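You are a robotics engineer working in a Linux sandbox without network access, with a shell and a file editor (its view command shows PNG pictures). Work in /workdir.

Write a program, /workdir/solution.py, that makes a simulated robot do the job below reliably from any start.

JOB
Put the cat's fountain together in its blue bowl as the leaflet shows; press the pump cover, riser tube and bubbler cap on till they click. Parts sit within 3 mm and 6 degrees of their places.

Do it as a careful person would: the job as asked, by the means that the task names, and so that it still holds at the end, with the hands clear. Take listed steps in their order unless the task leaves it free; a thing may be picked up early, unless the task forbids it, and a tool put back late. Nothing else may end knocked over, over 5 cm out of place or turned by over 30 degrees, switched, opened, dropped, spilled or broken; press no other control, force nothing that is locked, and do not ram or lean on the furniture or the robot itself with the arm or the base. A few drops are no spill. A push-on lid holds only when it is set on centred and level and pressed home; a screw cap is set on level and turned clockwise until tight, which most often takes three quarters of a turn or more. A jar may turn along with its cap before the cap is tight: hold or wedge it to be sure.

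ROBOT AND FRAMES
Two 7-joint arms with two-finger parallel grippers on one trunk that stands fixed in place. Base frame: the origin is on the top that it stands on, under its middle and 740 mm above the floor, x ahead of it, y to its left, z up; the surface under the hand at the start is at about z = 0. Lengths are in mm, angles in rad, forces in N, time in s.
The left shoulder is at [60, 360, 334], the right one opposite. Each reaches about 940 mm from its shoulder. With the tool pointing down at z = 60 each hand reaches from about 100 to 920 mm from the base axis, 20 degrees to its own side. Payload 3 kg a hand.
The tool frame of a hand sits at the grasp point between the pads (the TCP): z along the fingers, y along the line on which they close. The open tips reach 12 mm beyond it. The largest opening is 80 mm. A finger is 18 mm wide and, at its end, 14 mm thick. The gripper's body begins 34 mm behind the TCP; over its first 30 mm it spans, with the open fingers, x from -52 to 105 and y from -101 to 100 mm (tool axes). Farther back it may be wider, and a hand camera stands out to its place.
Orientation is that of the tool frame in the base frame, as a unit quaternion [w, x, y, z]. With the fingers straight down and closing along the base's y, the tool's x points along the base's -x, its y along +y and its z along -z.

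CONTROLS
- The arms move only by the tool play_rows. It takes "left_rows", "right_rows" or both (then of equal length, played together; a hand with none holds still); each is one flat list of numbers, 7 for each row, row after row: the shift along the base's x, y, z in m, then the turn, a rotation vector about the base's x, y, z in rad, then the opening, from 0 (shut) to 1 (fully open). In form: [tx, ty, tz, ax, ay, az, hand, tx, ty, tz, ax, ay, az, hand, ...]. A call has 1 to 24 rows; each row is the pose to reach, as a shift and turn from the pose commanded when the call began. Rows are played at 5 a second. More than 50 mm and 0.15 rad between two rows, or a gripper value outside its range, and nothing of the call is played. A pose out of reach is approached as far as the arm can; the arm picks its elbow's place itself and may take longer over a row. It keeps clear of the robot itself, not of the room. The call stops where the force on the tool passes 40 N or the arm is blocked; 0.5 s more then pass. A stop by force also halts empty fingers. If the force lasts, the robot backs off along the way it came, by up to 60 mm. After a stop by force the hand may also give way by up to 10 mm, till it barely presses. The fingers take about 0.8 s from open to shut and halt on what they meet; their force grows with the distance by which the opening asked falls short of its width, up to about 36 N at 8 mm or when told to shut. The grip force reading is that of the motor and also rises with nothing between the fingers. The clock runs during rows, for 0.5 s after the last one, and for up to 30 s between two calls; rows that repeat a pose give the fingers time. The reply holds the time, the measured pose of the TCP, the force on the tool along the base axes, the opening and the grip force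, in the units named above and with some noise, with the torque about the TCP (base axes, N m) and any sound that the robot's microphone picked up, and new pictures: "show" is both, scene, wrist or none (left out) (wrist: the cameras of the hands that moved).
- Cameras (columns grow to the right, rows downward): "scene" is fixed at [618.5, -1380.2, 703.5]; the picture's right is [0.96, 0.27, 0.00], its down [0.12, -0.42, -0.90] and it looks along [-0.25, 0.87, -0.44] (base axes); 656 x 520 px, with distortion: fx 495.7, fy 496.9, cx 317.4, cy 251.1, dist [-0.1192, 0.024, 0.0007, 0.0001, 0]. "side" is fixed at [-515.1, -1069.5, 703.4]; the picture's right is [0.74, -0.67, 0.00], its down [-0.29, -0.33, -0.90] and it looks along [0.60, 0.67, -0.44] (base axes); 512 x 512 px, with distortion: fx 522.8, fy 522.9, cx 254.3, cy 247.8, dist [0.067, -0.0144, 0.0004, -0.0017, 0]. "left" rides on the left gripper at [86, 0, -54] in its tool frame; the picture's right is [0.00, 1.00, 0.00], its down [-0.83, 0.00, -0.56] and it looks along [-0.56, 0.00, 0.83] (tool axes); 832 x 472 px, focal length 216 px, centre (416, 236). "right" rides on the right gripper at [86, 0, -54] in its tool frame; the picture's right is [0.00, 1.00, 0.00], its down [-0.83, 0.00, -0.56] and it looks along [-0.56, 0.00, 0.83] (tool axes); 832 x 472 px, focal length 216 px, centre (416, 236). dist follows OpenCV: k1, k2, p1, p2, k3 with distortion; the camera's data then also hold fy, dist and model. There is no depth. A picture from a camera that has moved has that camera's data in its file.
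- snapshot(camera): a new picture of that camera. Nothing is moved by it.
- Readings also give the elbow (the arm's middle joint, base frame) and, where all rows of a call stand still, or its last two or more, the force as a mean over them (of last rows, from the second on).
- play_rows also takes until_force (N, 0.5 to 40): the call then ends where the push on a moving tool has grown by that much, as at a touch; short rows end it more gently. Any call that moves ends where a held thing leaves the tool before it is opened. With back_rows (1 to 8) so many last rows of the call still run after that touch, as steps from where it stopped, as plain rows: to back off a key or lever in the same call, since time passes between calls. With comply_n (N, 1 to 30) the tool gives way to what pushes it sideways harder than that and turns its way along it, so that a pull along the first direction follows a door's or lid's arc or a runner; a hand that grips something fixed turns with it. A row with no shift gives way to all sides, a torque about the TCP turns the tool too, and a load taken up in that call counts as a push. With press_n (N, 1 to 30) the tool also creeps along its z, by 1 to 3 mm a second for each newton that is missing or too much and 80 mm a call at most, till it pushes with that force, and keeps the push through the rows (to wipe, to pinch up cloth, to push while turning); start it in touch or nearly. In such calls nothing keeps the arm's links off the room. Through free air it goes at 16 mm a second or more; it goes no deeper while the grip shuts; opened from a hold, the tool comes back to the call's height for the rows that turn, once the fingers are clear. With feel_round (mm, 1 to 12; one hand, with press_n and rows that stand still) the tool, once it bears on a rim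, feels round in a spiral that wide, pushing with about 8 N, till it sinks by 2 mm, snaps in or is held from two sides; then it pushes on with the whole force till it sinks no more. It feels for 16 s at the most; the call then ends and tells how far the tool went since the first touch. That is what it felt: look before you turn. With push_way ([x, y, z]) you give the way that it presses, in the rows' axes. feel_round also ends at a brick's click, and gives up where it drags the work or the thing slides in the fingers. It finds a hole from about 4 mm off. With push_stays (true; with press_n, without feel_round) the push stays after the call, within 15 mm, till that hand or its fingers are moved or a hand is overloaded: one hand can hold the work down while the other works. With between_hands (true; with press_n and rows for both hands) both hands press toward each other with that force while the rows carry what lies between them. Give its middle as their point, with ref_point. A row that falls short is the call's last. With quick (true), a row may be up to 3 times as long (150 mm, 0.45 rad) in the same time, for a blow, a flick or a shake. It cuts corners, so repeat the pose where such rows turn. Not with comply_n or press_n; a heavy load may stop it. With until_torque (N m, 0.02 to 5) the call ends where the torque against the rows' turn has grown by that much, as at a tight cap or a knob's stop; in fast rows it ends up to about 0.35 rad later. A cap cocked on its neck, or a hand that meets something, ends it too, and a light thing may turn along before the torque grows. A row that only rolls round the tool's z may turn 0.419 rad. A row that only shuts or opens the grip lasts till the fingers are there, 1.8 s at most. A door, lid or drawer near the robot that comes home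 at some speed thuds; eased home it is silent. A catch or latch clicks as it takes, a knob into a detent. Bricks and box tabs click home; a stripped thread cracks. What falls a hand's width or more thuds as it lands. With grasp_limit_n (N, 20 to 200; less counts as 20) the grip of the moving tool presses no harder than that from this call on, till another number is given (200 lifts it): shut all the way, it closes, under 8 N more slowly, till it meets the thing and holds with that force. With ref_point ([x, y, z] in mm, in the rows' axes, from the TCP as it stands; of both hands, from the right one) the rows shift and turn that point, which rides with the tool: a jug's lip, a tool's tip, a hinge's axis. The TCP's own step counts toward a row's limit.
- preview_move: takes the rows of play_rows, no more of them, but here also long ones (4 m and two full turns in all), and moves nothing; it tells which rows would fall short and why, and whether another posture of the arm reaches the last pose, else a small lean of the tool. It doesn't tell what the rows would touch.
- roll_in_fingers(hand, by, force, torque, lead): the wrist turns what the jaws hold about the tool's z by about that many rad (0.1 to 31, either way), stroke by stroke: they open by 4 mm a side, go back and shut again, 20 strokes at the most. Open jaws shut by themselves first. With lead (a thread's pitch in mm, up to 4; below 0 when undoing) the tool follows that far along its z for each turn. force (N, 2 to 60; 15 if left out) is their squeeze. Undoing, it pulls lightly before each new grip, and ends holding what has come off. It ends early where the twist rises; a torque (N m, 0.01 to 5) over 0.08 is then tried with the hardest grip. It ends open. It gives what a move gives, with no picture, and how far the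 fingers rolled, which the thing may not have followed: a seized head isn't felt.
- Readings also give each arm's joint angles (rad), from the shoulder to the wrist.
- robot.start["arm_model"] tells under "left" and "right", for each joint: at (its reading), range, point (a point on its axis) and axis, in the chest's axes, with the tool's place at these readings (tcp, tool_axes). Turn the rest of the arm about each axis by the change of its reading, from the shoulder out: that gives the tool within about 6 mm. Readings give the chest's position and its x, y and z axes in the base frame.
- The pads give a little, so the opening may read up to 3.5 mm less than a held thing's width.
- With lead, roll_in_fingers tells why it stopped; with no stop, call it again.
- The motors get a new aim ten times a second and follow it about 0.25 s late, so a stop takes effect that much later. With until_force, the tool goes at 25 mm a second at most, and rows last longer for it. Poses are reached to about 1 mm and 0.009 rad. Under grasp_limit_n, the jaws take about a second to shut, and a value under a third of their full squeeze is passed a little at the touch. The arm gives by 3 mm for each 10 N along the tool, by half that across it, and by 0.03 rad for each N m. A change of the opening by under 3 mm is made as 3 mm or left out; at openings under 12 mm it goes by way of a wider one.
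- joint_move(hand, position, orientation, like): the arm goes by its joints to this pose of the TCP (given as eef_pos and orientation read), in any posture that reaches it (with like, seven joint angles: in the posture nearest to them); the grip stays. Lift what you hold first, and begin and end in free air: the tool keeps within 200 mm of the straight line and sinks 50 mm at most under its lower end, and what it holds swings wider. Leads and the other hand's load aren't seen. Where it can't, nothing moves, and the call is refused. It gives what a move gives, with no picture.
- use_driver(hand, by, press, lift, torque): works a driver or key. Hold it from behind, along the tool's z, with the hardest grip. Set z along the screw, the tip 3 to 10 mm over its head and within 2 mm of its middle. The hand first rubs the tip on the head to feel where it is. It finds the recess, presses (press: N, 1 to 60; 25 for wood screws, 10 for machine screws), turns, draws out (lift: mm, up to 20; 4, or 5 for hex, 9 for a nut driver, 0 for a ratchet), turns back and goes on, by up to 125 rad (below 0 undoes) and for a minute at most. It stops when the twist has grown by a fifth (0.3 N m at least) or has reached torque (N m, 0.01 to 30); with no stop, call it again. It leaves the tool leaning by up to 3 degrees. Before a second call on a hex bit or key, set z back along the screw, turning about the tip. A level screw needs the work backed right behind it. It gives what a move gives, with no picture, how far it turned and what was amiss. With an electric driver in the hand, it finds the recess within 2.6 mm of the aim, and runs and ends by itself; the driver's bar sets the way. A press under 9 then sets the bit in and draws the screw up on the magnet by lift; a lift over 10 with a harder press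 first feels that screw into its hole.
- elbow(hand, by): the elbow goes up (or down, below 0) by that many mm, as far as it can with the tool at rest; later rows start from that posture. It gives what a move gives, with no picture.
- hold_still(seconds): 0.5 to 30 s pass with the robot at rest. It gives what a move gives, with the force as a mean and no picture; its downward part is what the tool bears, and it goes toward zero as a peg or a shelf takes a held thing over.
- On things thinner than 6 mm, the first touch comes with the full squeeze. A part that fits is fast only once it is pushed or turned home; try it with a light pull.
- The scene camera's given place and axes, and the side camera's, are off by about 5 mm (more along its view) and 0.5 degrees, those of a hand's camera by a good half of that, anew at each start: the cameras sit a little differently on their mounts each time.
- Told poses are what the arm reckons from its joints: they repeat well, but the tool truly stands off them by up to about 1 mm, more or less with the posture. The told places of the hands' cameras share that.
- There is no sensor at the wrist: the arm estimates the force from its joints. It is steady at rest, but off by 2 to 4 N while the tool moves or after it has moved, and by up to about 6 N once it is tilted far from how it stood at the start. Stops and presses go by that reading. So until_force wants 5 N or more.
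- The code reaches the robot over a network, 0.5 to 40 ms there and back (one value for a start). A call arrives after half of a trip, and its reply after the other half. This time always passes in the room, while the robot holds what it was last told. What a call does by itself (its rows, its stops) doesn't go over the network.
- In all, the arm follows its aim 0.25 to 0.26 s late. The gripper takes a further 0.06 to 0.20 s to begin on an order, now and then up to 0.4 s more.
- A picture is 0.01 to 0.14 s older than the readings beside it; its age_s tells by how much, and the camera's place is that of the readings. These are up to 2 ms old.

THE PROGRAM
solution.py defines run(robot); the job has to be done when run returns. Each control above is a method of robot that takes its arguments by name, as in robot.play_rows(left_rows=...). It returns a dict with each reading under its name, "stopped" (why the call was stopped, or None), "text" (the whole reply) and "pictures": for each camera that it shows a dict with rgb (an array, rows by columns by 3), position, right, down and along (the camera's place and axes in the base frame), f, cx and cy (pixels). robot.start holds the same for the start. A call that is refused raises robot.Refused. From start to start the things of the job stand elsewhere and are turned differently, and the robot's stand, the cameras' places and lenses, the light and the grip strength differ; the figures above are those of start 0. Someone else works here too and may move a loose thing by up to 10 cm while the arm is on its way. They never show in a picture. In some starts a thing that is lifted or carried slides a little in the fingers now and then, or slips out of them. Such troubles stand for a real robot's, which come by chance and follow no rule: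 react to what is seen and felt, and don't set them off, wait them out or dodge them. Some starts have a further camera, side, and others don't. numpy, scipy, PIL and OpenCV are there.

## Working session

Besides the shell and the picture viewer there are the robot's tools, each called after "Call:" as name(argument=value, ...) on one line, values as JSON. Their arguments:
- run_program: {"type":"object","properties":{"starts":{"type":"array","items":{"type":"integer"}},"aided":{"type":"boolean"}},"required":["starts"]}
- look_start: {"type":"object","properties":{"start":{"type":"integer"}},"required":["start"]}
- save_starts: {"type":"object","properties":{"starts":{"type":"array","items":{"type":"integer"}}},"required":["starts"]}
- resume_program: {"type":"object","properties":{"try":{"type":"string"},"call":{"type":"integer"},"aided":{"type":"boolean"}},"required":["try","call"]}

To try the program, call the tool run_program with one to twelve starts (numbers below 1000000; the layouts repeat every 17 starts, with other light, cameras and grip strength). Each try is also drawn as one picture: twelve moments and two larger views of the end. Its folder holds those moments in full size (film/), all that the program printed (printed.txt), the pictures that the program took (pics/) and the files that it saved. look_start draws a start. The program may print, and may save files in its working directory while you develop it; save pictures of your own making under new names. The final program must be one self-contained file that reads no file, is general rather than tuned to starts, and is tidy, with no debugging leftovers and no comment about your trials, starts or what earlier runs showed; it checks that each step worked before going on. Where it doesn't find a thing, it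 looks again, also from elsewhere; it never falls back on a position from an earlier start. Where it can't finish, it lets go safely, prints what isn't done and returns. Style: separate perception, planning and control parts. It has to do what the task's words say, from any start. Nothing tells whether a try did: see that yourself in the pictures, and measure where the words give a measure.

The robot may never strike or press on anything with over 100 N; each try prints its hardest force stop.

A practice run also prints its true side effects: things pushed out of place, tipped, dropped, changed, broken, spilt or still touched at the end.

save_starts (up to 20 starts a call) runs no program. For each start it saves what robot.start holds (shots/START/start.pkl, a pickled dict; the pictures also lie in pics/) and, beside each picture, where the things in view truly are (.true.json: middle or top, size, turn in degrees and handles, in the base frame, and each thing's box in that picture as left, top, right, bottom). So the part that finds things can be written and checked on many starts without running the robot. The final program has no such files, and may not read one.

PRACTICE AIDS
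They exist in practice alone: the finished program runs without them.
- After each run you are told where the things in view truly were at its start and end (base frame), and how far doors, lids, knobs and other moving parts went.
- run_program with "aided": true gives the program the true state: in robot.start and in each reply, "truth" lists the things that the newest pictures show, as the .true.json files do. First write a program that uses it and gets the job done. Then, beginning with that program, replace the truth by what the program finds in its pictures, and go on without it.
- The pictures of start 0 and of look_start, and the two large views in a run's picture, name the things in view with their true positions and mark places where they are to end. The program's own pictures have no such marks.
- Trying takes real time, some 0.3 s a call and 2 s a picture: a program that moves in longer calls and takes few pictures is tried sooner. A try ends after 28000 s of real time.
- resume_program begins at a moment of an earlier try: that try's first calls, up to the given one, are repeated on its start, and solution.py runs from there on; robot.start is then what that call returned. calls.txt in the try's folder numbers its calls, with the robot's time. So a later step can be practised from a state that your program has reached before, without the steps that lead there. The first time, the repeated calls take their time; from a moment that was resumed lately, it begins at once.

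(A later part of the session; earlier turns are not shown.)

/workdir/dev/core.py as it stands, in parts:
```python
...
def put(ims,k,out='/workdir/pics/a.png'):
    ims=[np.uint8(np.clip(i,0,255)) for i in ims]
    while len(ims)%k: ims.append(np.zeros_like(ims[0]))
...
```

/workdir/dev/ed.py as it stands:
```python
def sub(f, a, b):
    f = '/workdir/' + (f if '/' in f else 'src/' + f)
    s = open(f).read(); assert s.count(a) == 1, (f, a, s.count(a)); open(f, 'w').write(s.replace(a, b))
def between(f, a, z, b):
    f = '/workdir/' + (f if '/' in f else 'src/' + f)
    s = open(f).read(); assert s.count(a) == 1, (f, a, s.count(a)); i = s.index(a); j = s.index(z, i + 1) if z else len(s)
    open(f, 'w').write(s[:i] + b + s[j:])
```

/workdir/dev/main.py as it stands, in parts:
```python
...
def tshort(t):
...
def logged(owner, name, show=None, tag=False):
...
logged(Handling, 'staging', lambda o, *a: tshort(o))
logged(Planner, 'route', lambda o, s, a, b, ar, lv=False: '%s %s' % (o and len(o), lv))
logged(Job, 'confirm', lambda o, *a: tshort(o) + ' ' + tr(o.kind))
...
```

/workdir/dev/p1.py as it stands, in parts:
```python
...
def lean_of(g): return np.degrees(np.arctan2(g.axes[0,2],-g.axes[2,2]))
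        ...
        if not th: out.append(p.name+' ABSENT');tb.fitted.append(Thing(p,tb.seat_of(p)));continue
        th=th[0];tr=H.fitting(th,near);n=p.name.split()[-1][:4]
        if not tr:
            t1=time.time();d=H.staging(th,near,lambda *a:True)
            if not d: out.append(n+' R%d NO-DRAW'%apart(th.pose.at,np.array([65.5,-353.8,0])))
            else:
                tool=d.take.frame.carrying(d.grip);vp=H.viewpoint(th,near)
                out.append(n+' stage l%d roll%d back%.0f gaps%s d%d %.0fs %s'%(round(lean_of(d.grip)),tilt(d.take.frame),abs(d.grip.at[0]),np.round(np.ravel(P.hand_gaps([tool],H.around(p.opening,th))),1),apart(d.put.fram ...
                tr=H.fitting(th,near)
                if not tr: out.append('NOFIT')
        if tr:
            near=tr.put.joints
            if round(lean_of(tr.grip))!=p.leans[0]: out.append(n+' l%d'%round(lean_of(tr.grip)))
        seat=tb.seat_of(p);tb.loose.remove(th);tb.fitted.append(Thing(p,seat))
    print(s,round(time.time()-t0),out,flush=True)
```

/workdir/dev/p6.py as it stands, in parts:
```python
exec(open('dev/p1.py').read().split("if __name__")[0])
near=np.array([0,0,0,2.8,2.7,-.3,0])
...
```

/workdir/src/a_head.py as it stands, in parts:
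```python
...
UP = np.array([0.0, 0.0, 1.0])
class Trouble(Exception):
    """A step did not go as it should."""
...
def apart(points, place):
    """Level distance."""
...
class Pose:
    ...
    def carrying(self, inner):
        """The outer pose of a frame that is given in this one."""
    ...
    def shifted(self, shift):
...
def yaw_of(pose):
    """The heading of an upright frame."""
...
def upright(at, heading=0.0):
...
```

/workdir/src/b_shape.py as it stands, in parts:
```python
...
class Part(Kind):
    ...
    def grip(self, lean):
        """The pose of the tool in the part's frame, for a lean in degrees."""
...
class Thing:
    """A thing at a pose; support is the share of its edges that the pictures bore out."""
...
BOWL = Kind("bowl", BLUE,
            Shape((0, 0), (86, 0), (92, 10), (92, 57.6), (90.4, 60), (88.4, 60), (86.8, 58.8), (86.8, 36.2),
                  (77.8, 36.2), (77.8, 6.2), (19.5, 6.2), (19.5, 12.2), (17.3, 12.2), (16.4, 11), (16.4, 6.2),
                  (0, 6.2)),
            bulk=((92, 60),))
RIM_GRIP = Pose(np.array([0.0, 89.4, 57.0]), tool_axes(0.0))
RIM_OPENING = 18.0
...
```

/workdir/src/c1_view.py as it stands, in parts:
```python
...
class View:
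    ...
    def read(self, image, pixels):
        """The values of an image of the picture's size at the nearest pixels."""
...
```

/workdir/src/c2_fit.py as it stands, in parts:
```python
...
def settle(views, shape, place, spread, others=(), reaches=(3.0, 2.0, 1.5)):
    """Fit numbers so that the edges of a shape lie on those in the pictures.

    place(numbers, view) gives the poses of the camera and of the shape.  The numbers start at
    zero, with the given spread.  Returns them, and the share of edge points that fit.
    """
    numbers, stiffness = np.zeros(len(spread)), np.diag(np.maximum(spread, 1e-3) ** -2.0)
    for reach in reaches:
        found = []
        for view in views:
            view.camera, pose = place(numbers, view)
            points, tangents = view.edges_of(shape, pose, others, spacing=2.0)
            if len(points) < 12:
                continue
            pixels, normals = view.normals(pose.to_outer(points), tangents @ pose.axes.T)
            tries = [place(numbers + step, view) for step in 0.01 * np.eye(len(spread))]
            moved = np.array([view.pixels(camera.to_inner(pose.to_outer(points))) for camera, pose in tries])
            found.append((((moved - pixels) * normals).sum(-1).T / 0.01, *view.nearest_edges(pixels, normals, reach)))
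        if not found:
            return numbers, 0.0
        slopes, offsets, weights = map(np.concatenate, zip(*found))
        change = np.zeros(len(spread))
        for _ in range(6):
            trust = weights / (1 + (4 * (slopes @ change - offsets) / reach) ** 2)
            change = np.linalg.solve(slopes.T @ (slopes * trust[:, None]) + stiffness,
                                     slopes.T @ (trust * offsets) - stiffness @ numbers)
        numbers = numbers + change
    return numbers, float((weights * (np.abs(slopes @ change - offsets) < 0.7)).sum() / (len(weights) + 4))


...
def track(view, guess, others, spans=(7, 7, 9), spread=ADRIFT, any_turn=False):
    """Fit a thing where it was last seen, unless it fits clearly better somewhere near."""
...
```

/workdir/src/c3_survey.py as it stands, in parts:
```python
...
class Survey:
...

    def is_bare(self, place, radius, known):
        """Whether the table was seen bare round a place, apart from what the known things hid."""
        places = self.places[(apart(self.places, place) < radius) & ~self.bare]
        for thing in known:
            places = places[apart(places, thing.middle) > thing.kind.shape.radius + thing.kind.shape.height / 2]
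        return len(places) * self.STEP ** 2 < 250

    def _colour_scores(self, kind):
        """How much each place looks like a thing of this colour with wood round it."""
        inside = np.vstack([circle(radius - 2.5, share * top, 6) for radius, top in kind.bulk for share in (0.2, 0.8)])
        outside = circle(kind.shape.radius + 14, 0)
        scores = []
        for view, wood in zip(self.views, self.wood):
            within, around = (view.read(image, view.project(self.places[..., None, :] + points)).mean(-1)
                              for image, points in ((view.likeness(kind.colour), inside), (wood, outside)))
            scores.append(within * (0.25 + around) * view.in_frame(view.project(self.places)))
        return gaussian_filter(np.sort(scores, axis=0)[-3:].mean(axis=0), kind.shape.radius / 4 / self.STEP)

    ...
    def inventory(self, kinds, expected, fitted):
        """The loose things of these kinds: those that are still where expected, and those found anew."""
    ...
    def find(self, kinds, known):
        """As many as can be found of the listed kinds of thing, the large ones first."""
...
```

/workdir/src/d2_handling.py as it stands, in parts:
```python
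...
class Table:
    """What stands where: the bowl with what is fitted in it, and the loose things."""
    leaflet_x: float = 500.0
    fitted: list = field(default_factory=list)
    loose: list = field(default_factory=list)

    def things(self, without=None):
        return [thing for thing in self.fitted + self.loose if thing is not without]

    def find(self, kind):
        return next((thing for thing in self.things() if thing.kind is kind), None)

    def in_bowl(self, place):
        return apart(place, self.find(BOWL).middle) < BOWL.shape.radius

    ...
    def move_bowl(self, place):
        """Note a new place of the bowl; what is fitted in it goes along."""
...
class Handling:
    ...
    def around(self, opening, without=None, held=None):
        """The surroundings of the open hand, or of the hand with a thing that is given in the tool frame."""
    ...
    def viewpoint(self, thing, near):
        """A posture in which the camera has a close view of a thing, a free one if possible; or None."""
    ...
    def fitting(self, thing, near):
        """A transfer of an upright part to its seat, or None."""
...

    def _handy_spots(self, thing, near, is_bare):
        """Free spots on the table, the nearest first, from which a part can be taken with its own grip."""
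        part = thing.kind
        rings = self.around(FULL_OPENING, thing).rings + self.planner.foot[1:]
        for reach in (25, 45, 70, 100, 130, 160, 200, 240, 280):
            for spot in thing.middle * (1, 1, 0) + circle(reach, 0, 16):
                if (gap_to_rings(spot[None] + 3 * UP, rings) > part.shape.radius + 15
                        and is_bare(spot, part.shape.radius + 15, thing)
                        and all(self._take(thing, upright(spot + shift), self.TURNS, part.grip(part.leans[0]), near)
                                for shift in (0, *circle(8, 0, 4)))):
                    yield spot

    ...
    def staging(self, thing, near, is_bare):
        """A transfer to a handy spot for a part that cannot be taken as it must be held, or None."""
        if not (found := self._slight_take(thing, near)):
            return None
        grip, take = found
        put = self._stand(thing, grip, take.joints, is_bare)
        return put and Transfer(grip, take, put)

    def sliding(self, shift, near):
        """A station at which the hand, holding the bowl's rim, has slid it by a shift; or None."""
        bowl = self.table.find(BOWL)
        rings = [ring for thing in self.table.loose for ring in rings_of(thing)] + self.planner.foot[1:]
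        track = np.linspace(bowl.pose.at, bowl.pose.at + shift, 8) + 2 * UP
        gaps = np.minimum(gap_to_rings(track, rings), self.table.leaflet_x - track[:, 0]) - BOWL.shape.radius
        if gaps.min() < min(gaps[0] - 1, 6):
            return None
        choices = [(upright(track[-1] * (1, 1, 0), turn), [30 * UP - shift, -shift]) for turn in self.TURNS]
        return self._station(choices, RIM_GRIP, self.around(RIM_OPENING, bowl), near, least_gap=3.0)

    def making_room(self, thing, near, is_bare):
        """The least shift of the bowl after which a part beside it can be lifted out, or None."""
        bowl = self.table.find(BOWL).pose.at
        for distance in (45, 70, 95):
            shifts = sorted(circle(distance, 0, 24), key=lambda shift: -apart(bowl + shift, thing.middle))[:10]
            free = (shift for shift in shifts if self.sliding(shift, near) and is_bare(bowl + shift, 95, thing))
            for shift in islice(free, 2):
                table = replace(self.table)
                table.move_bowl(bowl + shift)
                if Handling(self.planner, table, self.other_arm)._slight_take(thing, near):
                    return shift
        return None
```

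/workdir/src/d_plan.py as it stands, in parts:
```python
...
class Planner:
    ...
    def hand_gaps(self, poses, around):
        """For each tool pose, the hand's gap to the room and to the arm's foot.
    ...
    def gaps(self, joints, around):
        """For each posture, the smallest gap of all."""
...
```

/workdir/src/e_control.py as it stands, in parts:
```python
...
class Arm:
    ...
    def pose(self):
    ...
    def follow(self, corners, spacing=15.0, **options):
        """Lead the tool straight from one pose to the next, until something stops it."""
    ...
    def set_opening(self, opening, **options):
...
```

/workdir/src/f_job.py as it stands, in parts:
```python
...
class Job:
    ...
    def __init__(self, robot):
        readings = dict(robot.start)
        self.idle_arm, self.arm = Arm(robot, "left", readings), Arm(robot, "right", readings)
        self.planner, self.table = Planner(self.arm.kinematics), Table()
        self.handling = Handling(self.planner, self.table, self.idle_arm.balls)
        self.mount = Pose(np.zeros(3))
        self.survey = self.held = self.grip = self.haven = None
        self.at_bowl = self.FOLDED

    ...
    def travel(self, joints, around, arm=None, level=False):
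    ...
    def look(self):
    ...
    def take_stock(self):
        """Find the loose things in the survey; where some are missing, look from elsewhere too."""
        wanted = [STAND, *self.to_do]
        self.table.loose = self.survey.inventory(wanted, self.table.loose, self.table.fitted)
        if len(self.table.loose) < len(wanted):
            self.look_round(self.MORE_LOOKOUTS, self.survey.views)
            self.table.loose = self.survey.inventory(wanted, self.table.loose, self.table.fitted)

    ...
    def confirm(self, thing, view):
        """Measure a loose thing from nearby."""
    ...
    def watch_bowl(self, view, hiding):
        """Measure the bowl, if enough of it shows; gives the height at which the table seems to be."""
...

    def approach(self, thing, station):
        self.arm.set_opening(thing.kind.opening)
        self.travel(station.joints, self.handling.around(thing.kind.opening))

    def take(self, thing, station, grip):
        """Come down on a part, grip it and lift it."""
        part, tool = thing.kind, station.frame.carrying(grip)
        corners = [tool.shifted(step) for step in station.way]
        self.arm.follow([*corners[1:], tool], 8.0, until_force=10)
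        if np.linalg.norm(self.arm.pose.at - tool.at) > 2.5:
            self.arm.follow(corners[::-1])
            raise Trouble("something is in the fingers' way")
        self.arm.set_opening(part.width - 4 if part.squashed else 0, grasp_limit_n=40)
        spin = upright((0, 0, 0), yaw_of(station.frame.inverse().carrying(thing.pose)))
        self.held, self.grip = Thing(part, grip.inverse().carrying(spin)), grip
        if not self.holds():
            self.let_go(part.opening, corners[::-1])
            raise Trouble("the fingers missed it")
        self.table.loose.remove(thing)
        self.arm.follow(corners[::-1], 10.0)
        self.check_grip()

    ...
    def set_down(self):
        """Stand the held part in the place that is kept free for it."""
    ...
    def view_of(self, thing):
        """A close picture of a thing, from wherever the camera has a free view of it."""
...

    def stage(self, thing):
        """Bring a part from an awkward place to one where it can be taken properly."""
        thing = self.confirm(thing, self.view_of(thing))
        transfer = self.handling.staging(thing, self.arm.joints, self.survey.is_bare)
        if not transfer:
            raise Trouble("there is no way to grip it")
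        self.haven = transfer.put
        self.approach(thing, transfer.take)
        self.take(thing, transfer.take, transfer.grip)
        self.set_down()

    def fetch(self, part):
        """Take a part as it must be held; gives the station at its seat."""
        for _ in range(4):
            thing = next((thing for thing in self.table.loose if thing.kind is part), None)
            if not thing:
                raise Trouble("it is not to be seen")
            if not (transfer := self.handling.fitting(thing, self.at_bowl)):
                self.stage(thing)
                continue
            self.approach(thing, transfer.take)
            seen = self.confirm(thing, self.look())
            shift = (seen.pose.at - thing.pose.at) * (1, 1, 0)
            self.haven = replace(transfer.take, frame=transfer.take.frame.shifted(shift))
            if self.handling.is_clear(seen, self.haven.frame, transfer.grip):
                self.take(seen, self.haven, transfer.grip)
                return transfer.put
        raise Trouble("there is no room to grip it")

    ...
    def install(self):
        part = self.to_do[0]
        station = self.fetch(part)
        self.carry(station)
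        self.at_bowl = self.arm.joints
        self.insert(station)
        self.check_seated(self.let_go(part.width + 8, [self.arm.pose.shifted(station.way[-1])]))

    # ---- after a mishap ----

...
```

View /workdir/pics/a.png

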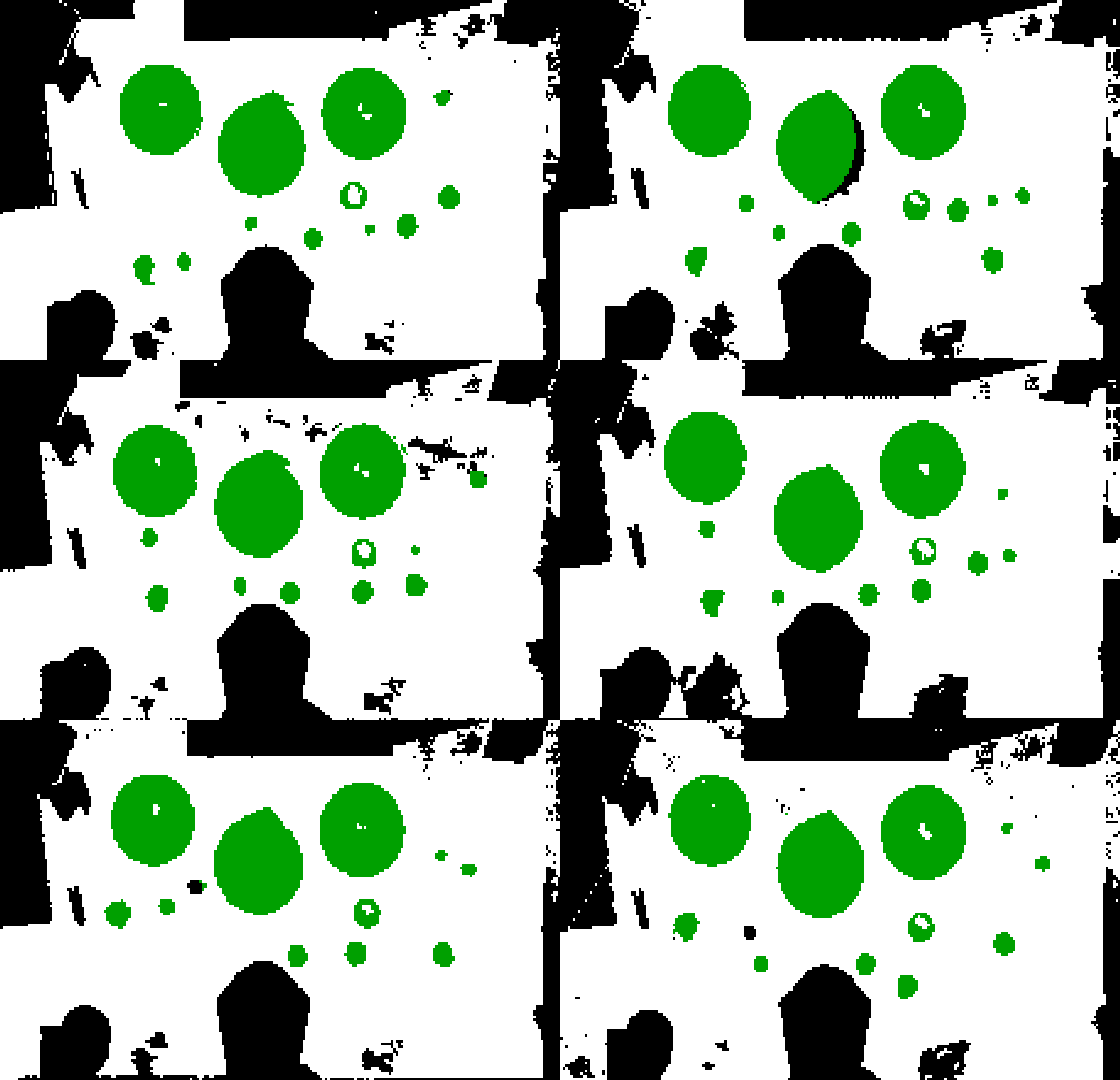

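```bash
cd /workdir && python3 - <<'EOF'
exec(open('dev/ed.py').read())
between('c3_survey.py', '    def is_bare(', '    def _colour_scores', '''    def unexplained(self, known):
        """The places where the table is not seen bare, though no known thing hides it."""
        places = self.places[~self.bare]
        for thing in known:
            places = places[apart(places, thing.middle) > thing.kind.shape.radius + thing.kind.shape.height / 2]
        return places

''')
sub('d2_handling.py', '''    loose: list = field(default_factory=list)
''', '''    loose: list = field(default_factory=list)
    unexplained: np.ndarray = field(default_factory=lambda: np.zeros((0, 3)))
''')
sub('d2_handling.py', '''    def in_bowl(self''', '''    def is_bare(self, place, radius):
        return np.count_nonzero(apart(self.unexplained, place) < radius) < 4 + radius / 6

    def in_bowl(self''')
s = open('src/d2_handling.py').read()
s = s.replace(', near, is_bare)', ', near)').replace('take.joints, is_bare)', 'take.joints)').replace('is_bare(spot, part.shape.radius + 15, thing)', 'self.table.is_bare(spot, part.shape.radius + 15)').replace(' and is_bare(bowl + shift, 95, thing))', ')')
s = s.replace("if gaps.min() < min(gaps[0] - 1, 6):", "if gaps.min() < min(gaps[0] - 1, 6) or not self.table.is_bare(track[-1], BOWL.shape.radius):")
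open('src/d2_handling.py', 'w').write(s)
between('f_job.py', '    def stage(', '    def fetch(', '''    def slide_bowl(self, shift):
        """Hold the bowl by its rim and slide it along the table."""
        station = self.handling.sliding(shift, self.arm.joints)
        self.approach(station, RIM_OPENING)
        self.watch_bowl(self.look(), [])
        place = self.table.find(BOWL).pose.at
        tool = upright(place, yaw_of(station.frame)).carrying(RIM_GRIP)
        self.come_down([tool.shifted(30 * UP), tool.shifted(18 * UP), tool])
        self.arm.set_opening(0, grasp_limit_n=20)
        if 1 < self.arm.width < 9:
            self.arm.follow([tool.shifted(shift)], 6.0, until_force=15)
            self.table.move_bowl(place + self.arm.pose.at - tool.at)
        self.arm.set_opening(RIM_OPENING)
        self.arm.follow([self.arm.pose.shifted(30 * UP)])
        self.watch_bowl(self.look(), [])

    def return_bowl(self):
        """Slide the bowl back if it was slid aside, as soon as the way is free."""
        if self.bowl_home is not None:
            shift = self.bowl_home - self.table.find(BOWL).pose.at
            if self.handling.sliding(shift, self.arm.joints):
                self.slide_bowl(shift)
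                self.bowl_home = None

    def stage(self, thing):
        """Bring a part from an awkward place to a handy one, or else slide the bowl out of the way for that."""
        thing = self.confirm(thing, self.view_of(thing))
        if transfer := self.handling.staging(thing, self.arm.joints):
            self.haven = transfer.put
            self.approach(transfer.take, thing.kind.opening)
            self.take(thing, transfer.take, transfer.grip)
            self.set_down()
        elif (shift := self.handling.making_room(thing, self.arm.joints)) is not None:
            if self.bowl_home is None:
                self.bowl_home = self.table.find(BOWL).pose.at
            self.slide_bowl(shift)
        else:
            raise Trouble("there is no way to grip it")

''')
between('f_job.py', '    def approach(', '        self.arm.set_opening(part.width - 4', '''    def approach(self, station, opening):
        self.arm.set_opening(opening)
        self.travel(station.joints, self.handling.around(opening))

    def come_down(self, corners):
        """Lead the open fingers from the first pose to the last, or back again if they are stopped."""
        self.arm.follow(corners[1:], 8.0, until_force=10)
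        if np.linalg.norm(self.arm.pose.at - corners[-1].at) > 2.5:
            self.arm.follow(corners[-2::-1])
            raise Trouble("something is in the fingers' way")

    def take(self, thing, station, grip):
        """Come down on a part, grip it and lift it."""
        part, tool = thing.kind, station.frame.carrying(grip)
        corners = [tool.shifted(step) for step in station.way]
        self.come_down([*corners, tool])
''')
sub('f_job.py', 'self.approach(thing, transfer.take)', 'self.approach(transfer.take, part.opening)')
sub('f_job.py', 'for _ in range(4):\n            thing = next', 'for _ in range(6):\n            thing = next')
sub('f_job.py', 'self.grip = self.haven = None', 'self.grip = self.haven = self.bowl_home = None')
sub('f_job.py', '''[self.arm.pose.shifted(station.way[-1])]))
''', '''[self.arm.pose.shifted(station.way[-1])]))
        self.return_bowl()
''')
sub('f_job.py', '''            self.table.loose = self.survey.inventory(wanted, self.table.loose, self.table.fitted)

''', '''            self.table.loose = self.survey.inventory(wanted, self.table.loose, self.table.fitted)
        self.table.unexplained = self.survey.unexplained(self.table.things())

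''')
between('dev/p1.py', '        if not tr:\n', '        if tr:\n', '''        if not tr:
            t1=time.time();d=H.staging(th,near);sh=None;home=tb.fitted[0].pose.at
            if not d and (sh:=H.making_room(th,near)) is not None: tb.move_bowl(home+sh);d=H.staging(th,near)
            if not d: out.append(n+' R%d NO-DRAW'%apart(th.pose.at,np.array([65.5,-353.8,0])))
            else:
                tool=d.take.frame.carrying(d.grip);vp=H.viewpoint(th,near)
                out.append(n+' stage %s l%d back%.0f gaps%s d%d %.0fs %s'%('' if sh is None else sh[:2].round(),round(lean_of(d.grip)),abs(d.grip.at[0]),np.round(np.ravel(P.hand_gaps([tool],H.around(p.opening,th))),1),apart(d.put.frame.at,th.pose.at),time.time()-t1,'NOVIEW' if vp is None else ''));tb.loose.remove(th);th=Thing(p,d.put.frame);tb.loose.append(th)
                tr=H.fitting(th,near)
                if not tr: out.append('NOFIT')
''')
sub('dev/p1.py', '''tb.fitted.append(Thing(p,seat))
''', '''tb.fitted.append(Thing(p,seat))
        if sh is not None: out.append('back' if H.sliding(-sh,near) else 'NOBACK');tb.move_bowl(home)
''')
sub('dev/p1.py', "th=th[0];", "th=th[0];sh=None;")
sub('dev/main.py', "logged(Planner, 'route'", "logged(Handling, 'making_room', lambda o, *a: o)\nlogged(Job, 'slide_bowl', lambda o, s, *a: tshort(LAST[-2:]) + tr(BOWL))\nlogged(Planner, 'route'")
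EOF
python3 dev/p1.py 1 3 4 7 0 2 5 8 6 > /tmp/a.txt 2>&1 & python3 dev/p1.py 14 16 9 15 10 11 12 13 > /tmp/b.txt 2>&1; wait; cat /tmp/a.txt /tmp/b.txt | cut -c1-250
```

```text
1 10 ['moto stage [ 68. -18.] l-55 back4 gaps[10.2  1.9] d70 3s ', 'back', 'impe stage  l-45 back0 gaps[13.2  1.1] d45 0s ']
3 7 ['moto stage [ 39. -23.] l-55 back0 gaps[9.5 3.3] d44 1s ', 'back', 'impe stage  l-55 back0 gaps[15.5  4.8] d45 0s ']
4 7 ['impe stage [39. 22.] l-62 back4 gaps[13.4  0.8] d70 1s ', 'back']
7 6 ['moto stage  l-45 back0 gaps[12.8 10.9] d25 1s ', 'impe stage  l-45 back0 gaps[14.6  6.8] d45 0s ']
0 5 ['impe l15']
2 6 ['moto stage  l-45 back0 gaps[14.   9.5] d25 0s ', 'impe l15']
5 6 ['moto stage [ 39. -23.] l-45 back0 gaps[10.9  4.2] d25 1s ', 'back']
8 5 ['moto stage  l-45 back0 gaps[10.5  4.3] d45 1s ']
6 5 []
14 11 ['moto stage [ 68. -18.] l-55 back4 gaps[10.2  4.2] d45 2s ', 'back', 'impe stage [68. 18.] l-55 back8 gaps[11.4  1. ] d70 2s ', 'back']
16 12 ['moto stage [70.  0.] l-55 back4 gaps[3.9 1.8] d70 3s ', 'back', 'impe stage [68. 18.] l-55 back8 gaps[11.4  0.6] d70 2s ', 'back']
9 7 ['impe stage  l-55 back8 gaps[7.4 3. ] d45 1s ', 'cove stage  l-45 back0 gaps[8.  9.6] d25 0s ']
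15 8 ['impe stage [43. 12.] l-45 back0 gaps[10.8  4.8] d45 2s ', 'back']
10 6 ['moto stage  l-55 back0 gaps[10.7  9.2] d44 1s ']
11 6 ['moto stage  l20 back2 gaps[10.6  4.2] d69 1s ']
12 6 ['moto stage [ 43. -12.] l20 back6 gaps[4.1 3.1] d45 1s ', 'back', 'pump cover ABSENT']
13 7 ['moto stage  l-55 back0 gaps[10.7 13.8] d44 1s ']
```

```bash
cd /workdir; wc -l src/*.py; cat build.py; cat dev/main.py; cat dev/lg.sh
```

```text
  116 src/a_head.py
  236 src/b_shape.py
  114 src/c1_view.py
  122 src/c2_fit.py
  118 src/c3_survey.py
  234 src/d2_handling.py
  300 src/d_plan.py
   98 src/e_control.py
  370 src/f_job.py
 1708 total
import sys,glob
fs=sorted(glob.glob('src/*.py'))+sys.argv[1:]
open('solution.py','w').write(''.join(open(f).read() for f in fs))

# ---- development only: logging of the job ----
import functools, traceback, sys
def tshort(t):
    if t is None: return None
    if isinstance(t, Thing): return '%s %s tilt%.1f s%.2f' % (t.kind.name.split()[-1][:5], np.round(t.pose.at, 1), np.degrees(t.tilt), t.support)
    if isinstance(t, Pose): return str(np.round(t.at, 1))
    if isinstance(t, Transfer): return 'lean %.0f h %.0f %.0f roll %.0f put %s q %s %s' % (np.degrees(np.arctan2(t.grip.axes[0, 2], -t.grip.axes[2, 2])), np.degrees(yaw_of(t.take.frame)), np.degrees(yaw_of(t.put.frame)), np.degrees(np.arccos(t.take.frame.axes[2, 2].clip(-1, 1))), np.round(t.put.frame.at), t.take.joints, t.put.joints)
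    if isinstance(t, (list, tuple)): return '; '.join(str(tshort(u)) for u in t)
    return str(t)[:60]
REC = [None]; JOB = [None]
def logged(owner, name, show=None, tag=False):
    f = getattr(owner, name) if owner else globals()[name]
    @functools.wraps(f)
    def g(*a, **k):
        r = REC[0]
        if tag: r.tag = name + '_' + (JOB[0].to_do[0].name.split()[-1] if JOB[0].to_do else '')
        t0 = time.time(); out = f(*a, **k)
        if show: r.note(name, show(out, *a), *(['%.0fs' % (time.time() - t0)] if time.time() - t0 > 3 else []))
        return out
    setattr(owner, name, g) if owner else globals().__setitem__(name, g)
def tr(kind):
    T = REC[0].truth; ns = ['c1', 'c2'] if kind is CARTRIDGE else ['fountain bowl'] if kind is BOWL else [kind.name]
    return ' '.join('T%s z%s t%s' % (T[n]['centre'][:2], T[n]['foot_top_z'][0], T[n].get('tilt')) for n in ns if n in T)
_look = Job.look
def look(s):
    r = REC[0]; r.extra = dict(mount=m6(s.mount).tolist(), held=s.held and (s.held.kind.name, m6(s.held.pose).tolist()),
        things=[(t.kind.name, m6(t.pose).tolist()) for t in s.table.things()])
    r.tag = sys._getframe(1).f_code.co_name + '_' + (s.to_do[0].name.split()[-1] if s.to_do else '')
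    return _look(s)
Job.look = look
_sight = sight; LAST = []
def sight(*a, **k):
    out = _sight(*a, **k); LAST.append(out); del LAST[:-5]; return out
logged(None, 'calibrate', lambda o, *a: '%s %s' % (m6(o[0]), tshort(o[1])))
logged(Survey, 'inventory', lambda o, *a: tshort(o))
logged(Handling, 'fitting', lambda o, s, t, *a: '===== %s %s' % (tshort(t), tshort(o)))
logged(Handling, 'staging', lambda o, *a: tshort(o))
logged(Handling, 'making_room', lambda o, *a: o)
logged(Job, 'slide_bowl', lambda o, s, *a: tshort(LAST[-2:]) + tr(BOWL))
logged(Planner, 'route', lambda o, s, a, b, ar, lv=False: '%s %s' % (o and len(o), lv))
logged(Job, 'confirm', lambda o, *a: tshort(o) + ' ' + tr(o.kind))
logged(Job, 'watch_held', lambda o, s, v: '%s in grip %s %s s%.2f %.2f' % (o.kind.name.split()[-1][:5], s.grip.carrying(s.held.pose).at, tiltof(s.grip.carrying(s.held.pose)), LAST[-2].support, LAST[-1].support))
logged(Job, 'aim', lambda o, s: tshort(o) + ' | ' + tshort([l for l in LAST[-3:] if l.kind.name != s.held.kind.name]))
logged(Job, 'check_seated', lambda o, s, l: tshort([x for x in LAST if x.kind is l.kind]) + ' ' + tr(l.kind))
_T = Trouble.__init__
def _init(s, *a):
    _T(s, *a); REC[0] and REC[0].note('!!!!! TROUBLE', *a, '| last:', tshort(LAST[-2:]))
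Trouble.__init__ = _init
_install = Job.install
def install(s):
    save(s, 'pre'); _install(s)
    if len(s.table.fitted) > UPTO: raise StopIteration
def save(s, tag):
    pickle.dump(dict(mount=m6(s.mount), fitted=[(t.kind.name, m6(t.pose)) for t in s.table.fitted], loose=[(t.kind.name, m6(t.pose)) for t in s.table.loose], leaflet_x=s.table.leaflet_x, at_bowl=s.at_bowl), open('state_%d_%d.pkl' % (len(s.table.fitted) - 1, REC[0].n), 'wb'))
Job.install = install
UPTO = 99
def run(robot):
    REC[0] = Recorder(robot); JOB[0] = j = Job(REC[0]); t0 = time.time()
    try: j.run()
    except StopIteration: pass
    except Exception: print(traceback.format_exc()[-900:])
    print('real %.0f s, robot %.0f s' % (time.time() - t0, REC[0].state['time']))
#!/bin/bash
# short log: notes and calls with options.  usage: lg.sh RUNPREFIX [width]
f=$(ls -d runs/$1*/ | head -1)log.txt
grep -v -e ' snapshot ' $f | grep -e '#' -e '{' -e REFUSED -e stopped -e heard -e short | sed -E "s/ q \[[^]]*\] F/ F/; s/play_rows r //; s/  +/ /g; s/\[ /[/g; s/'//g; s/, push_way: \[0, 0, -1\]//" | cut -c1-${2:-200}
```

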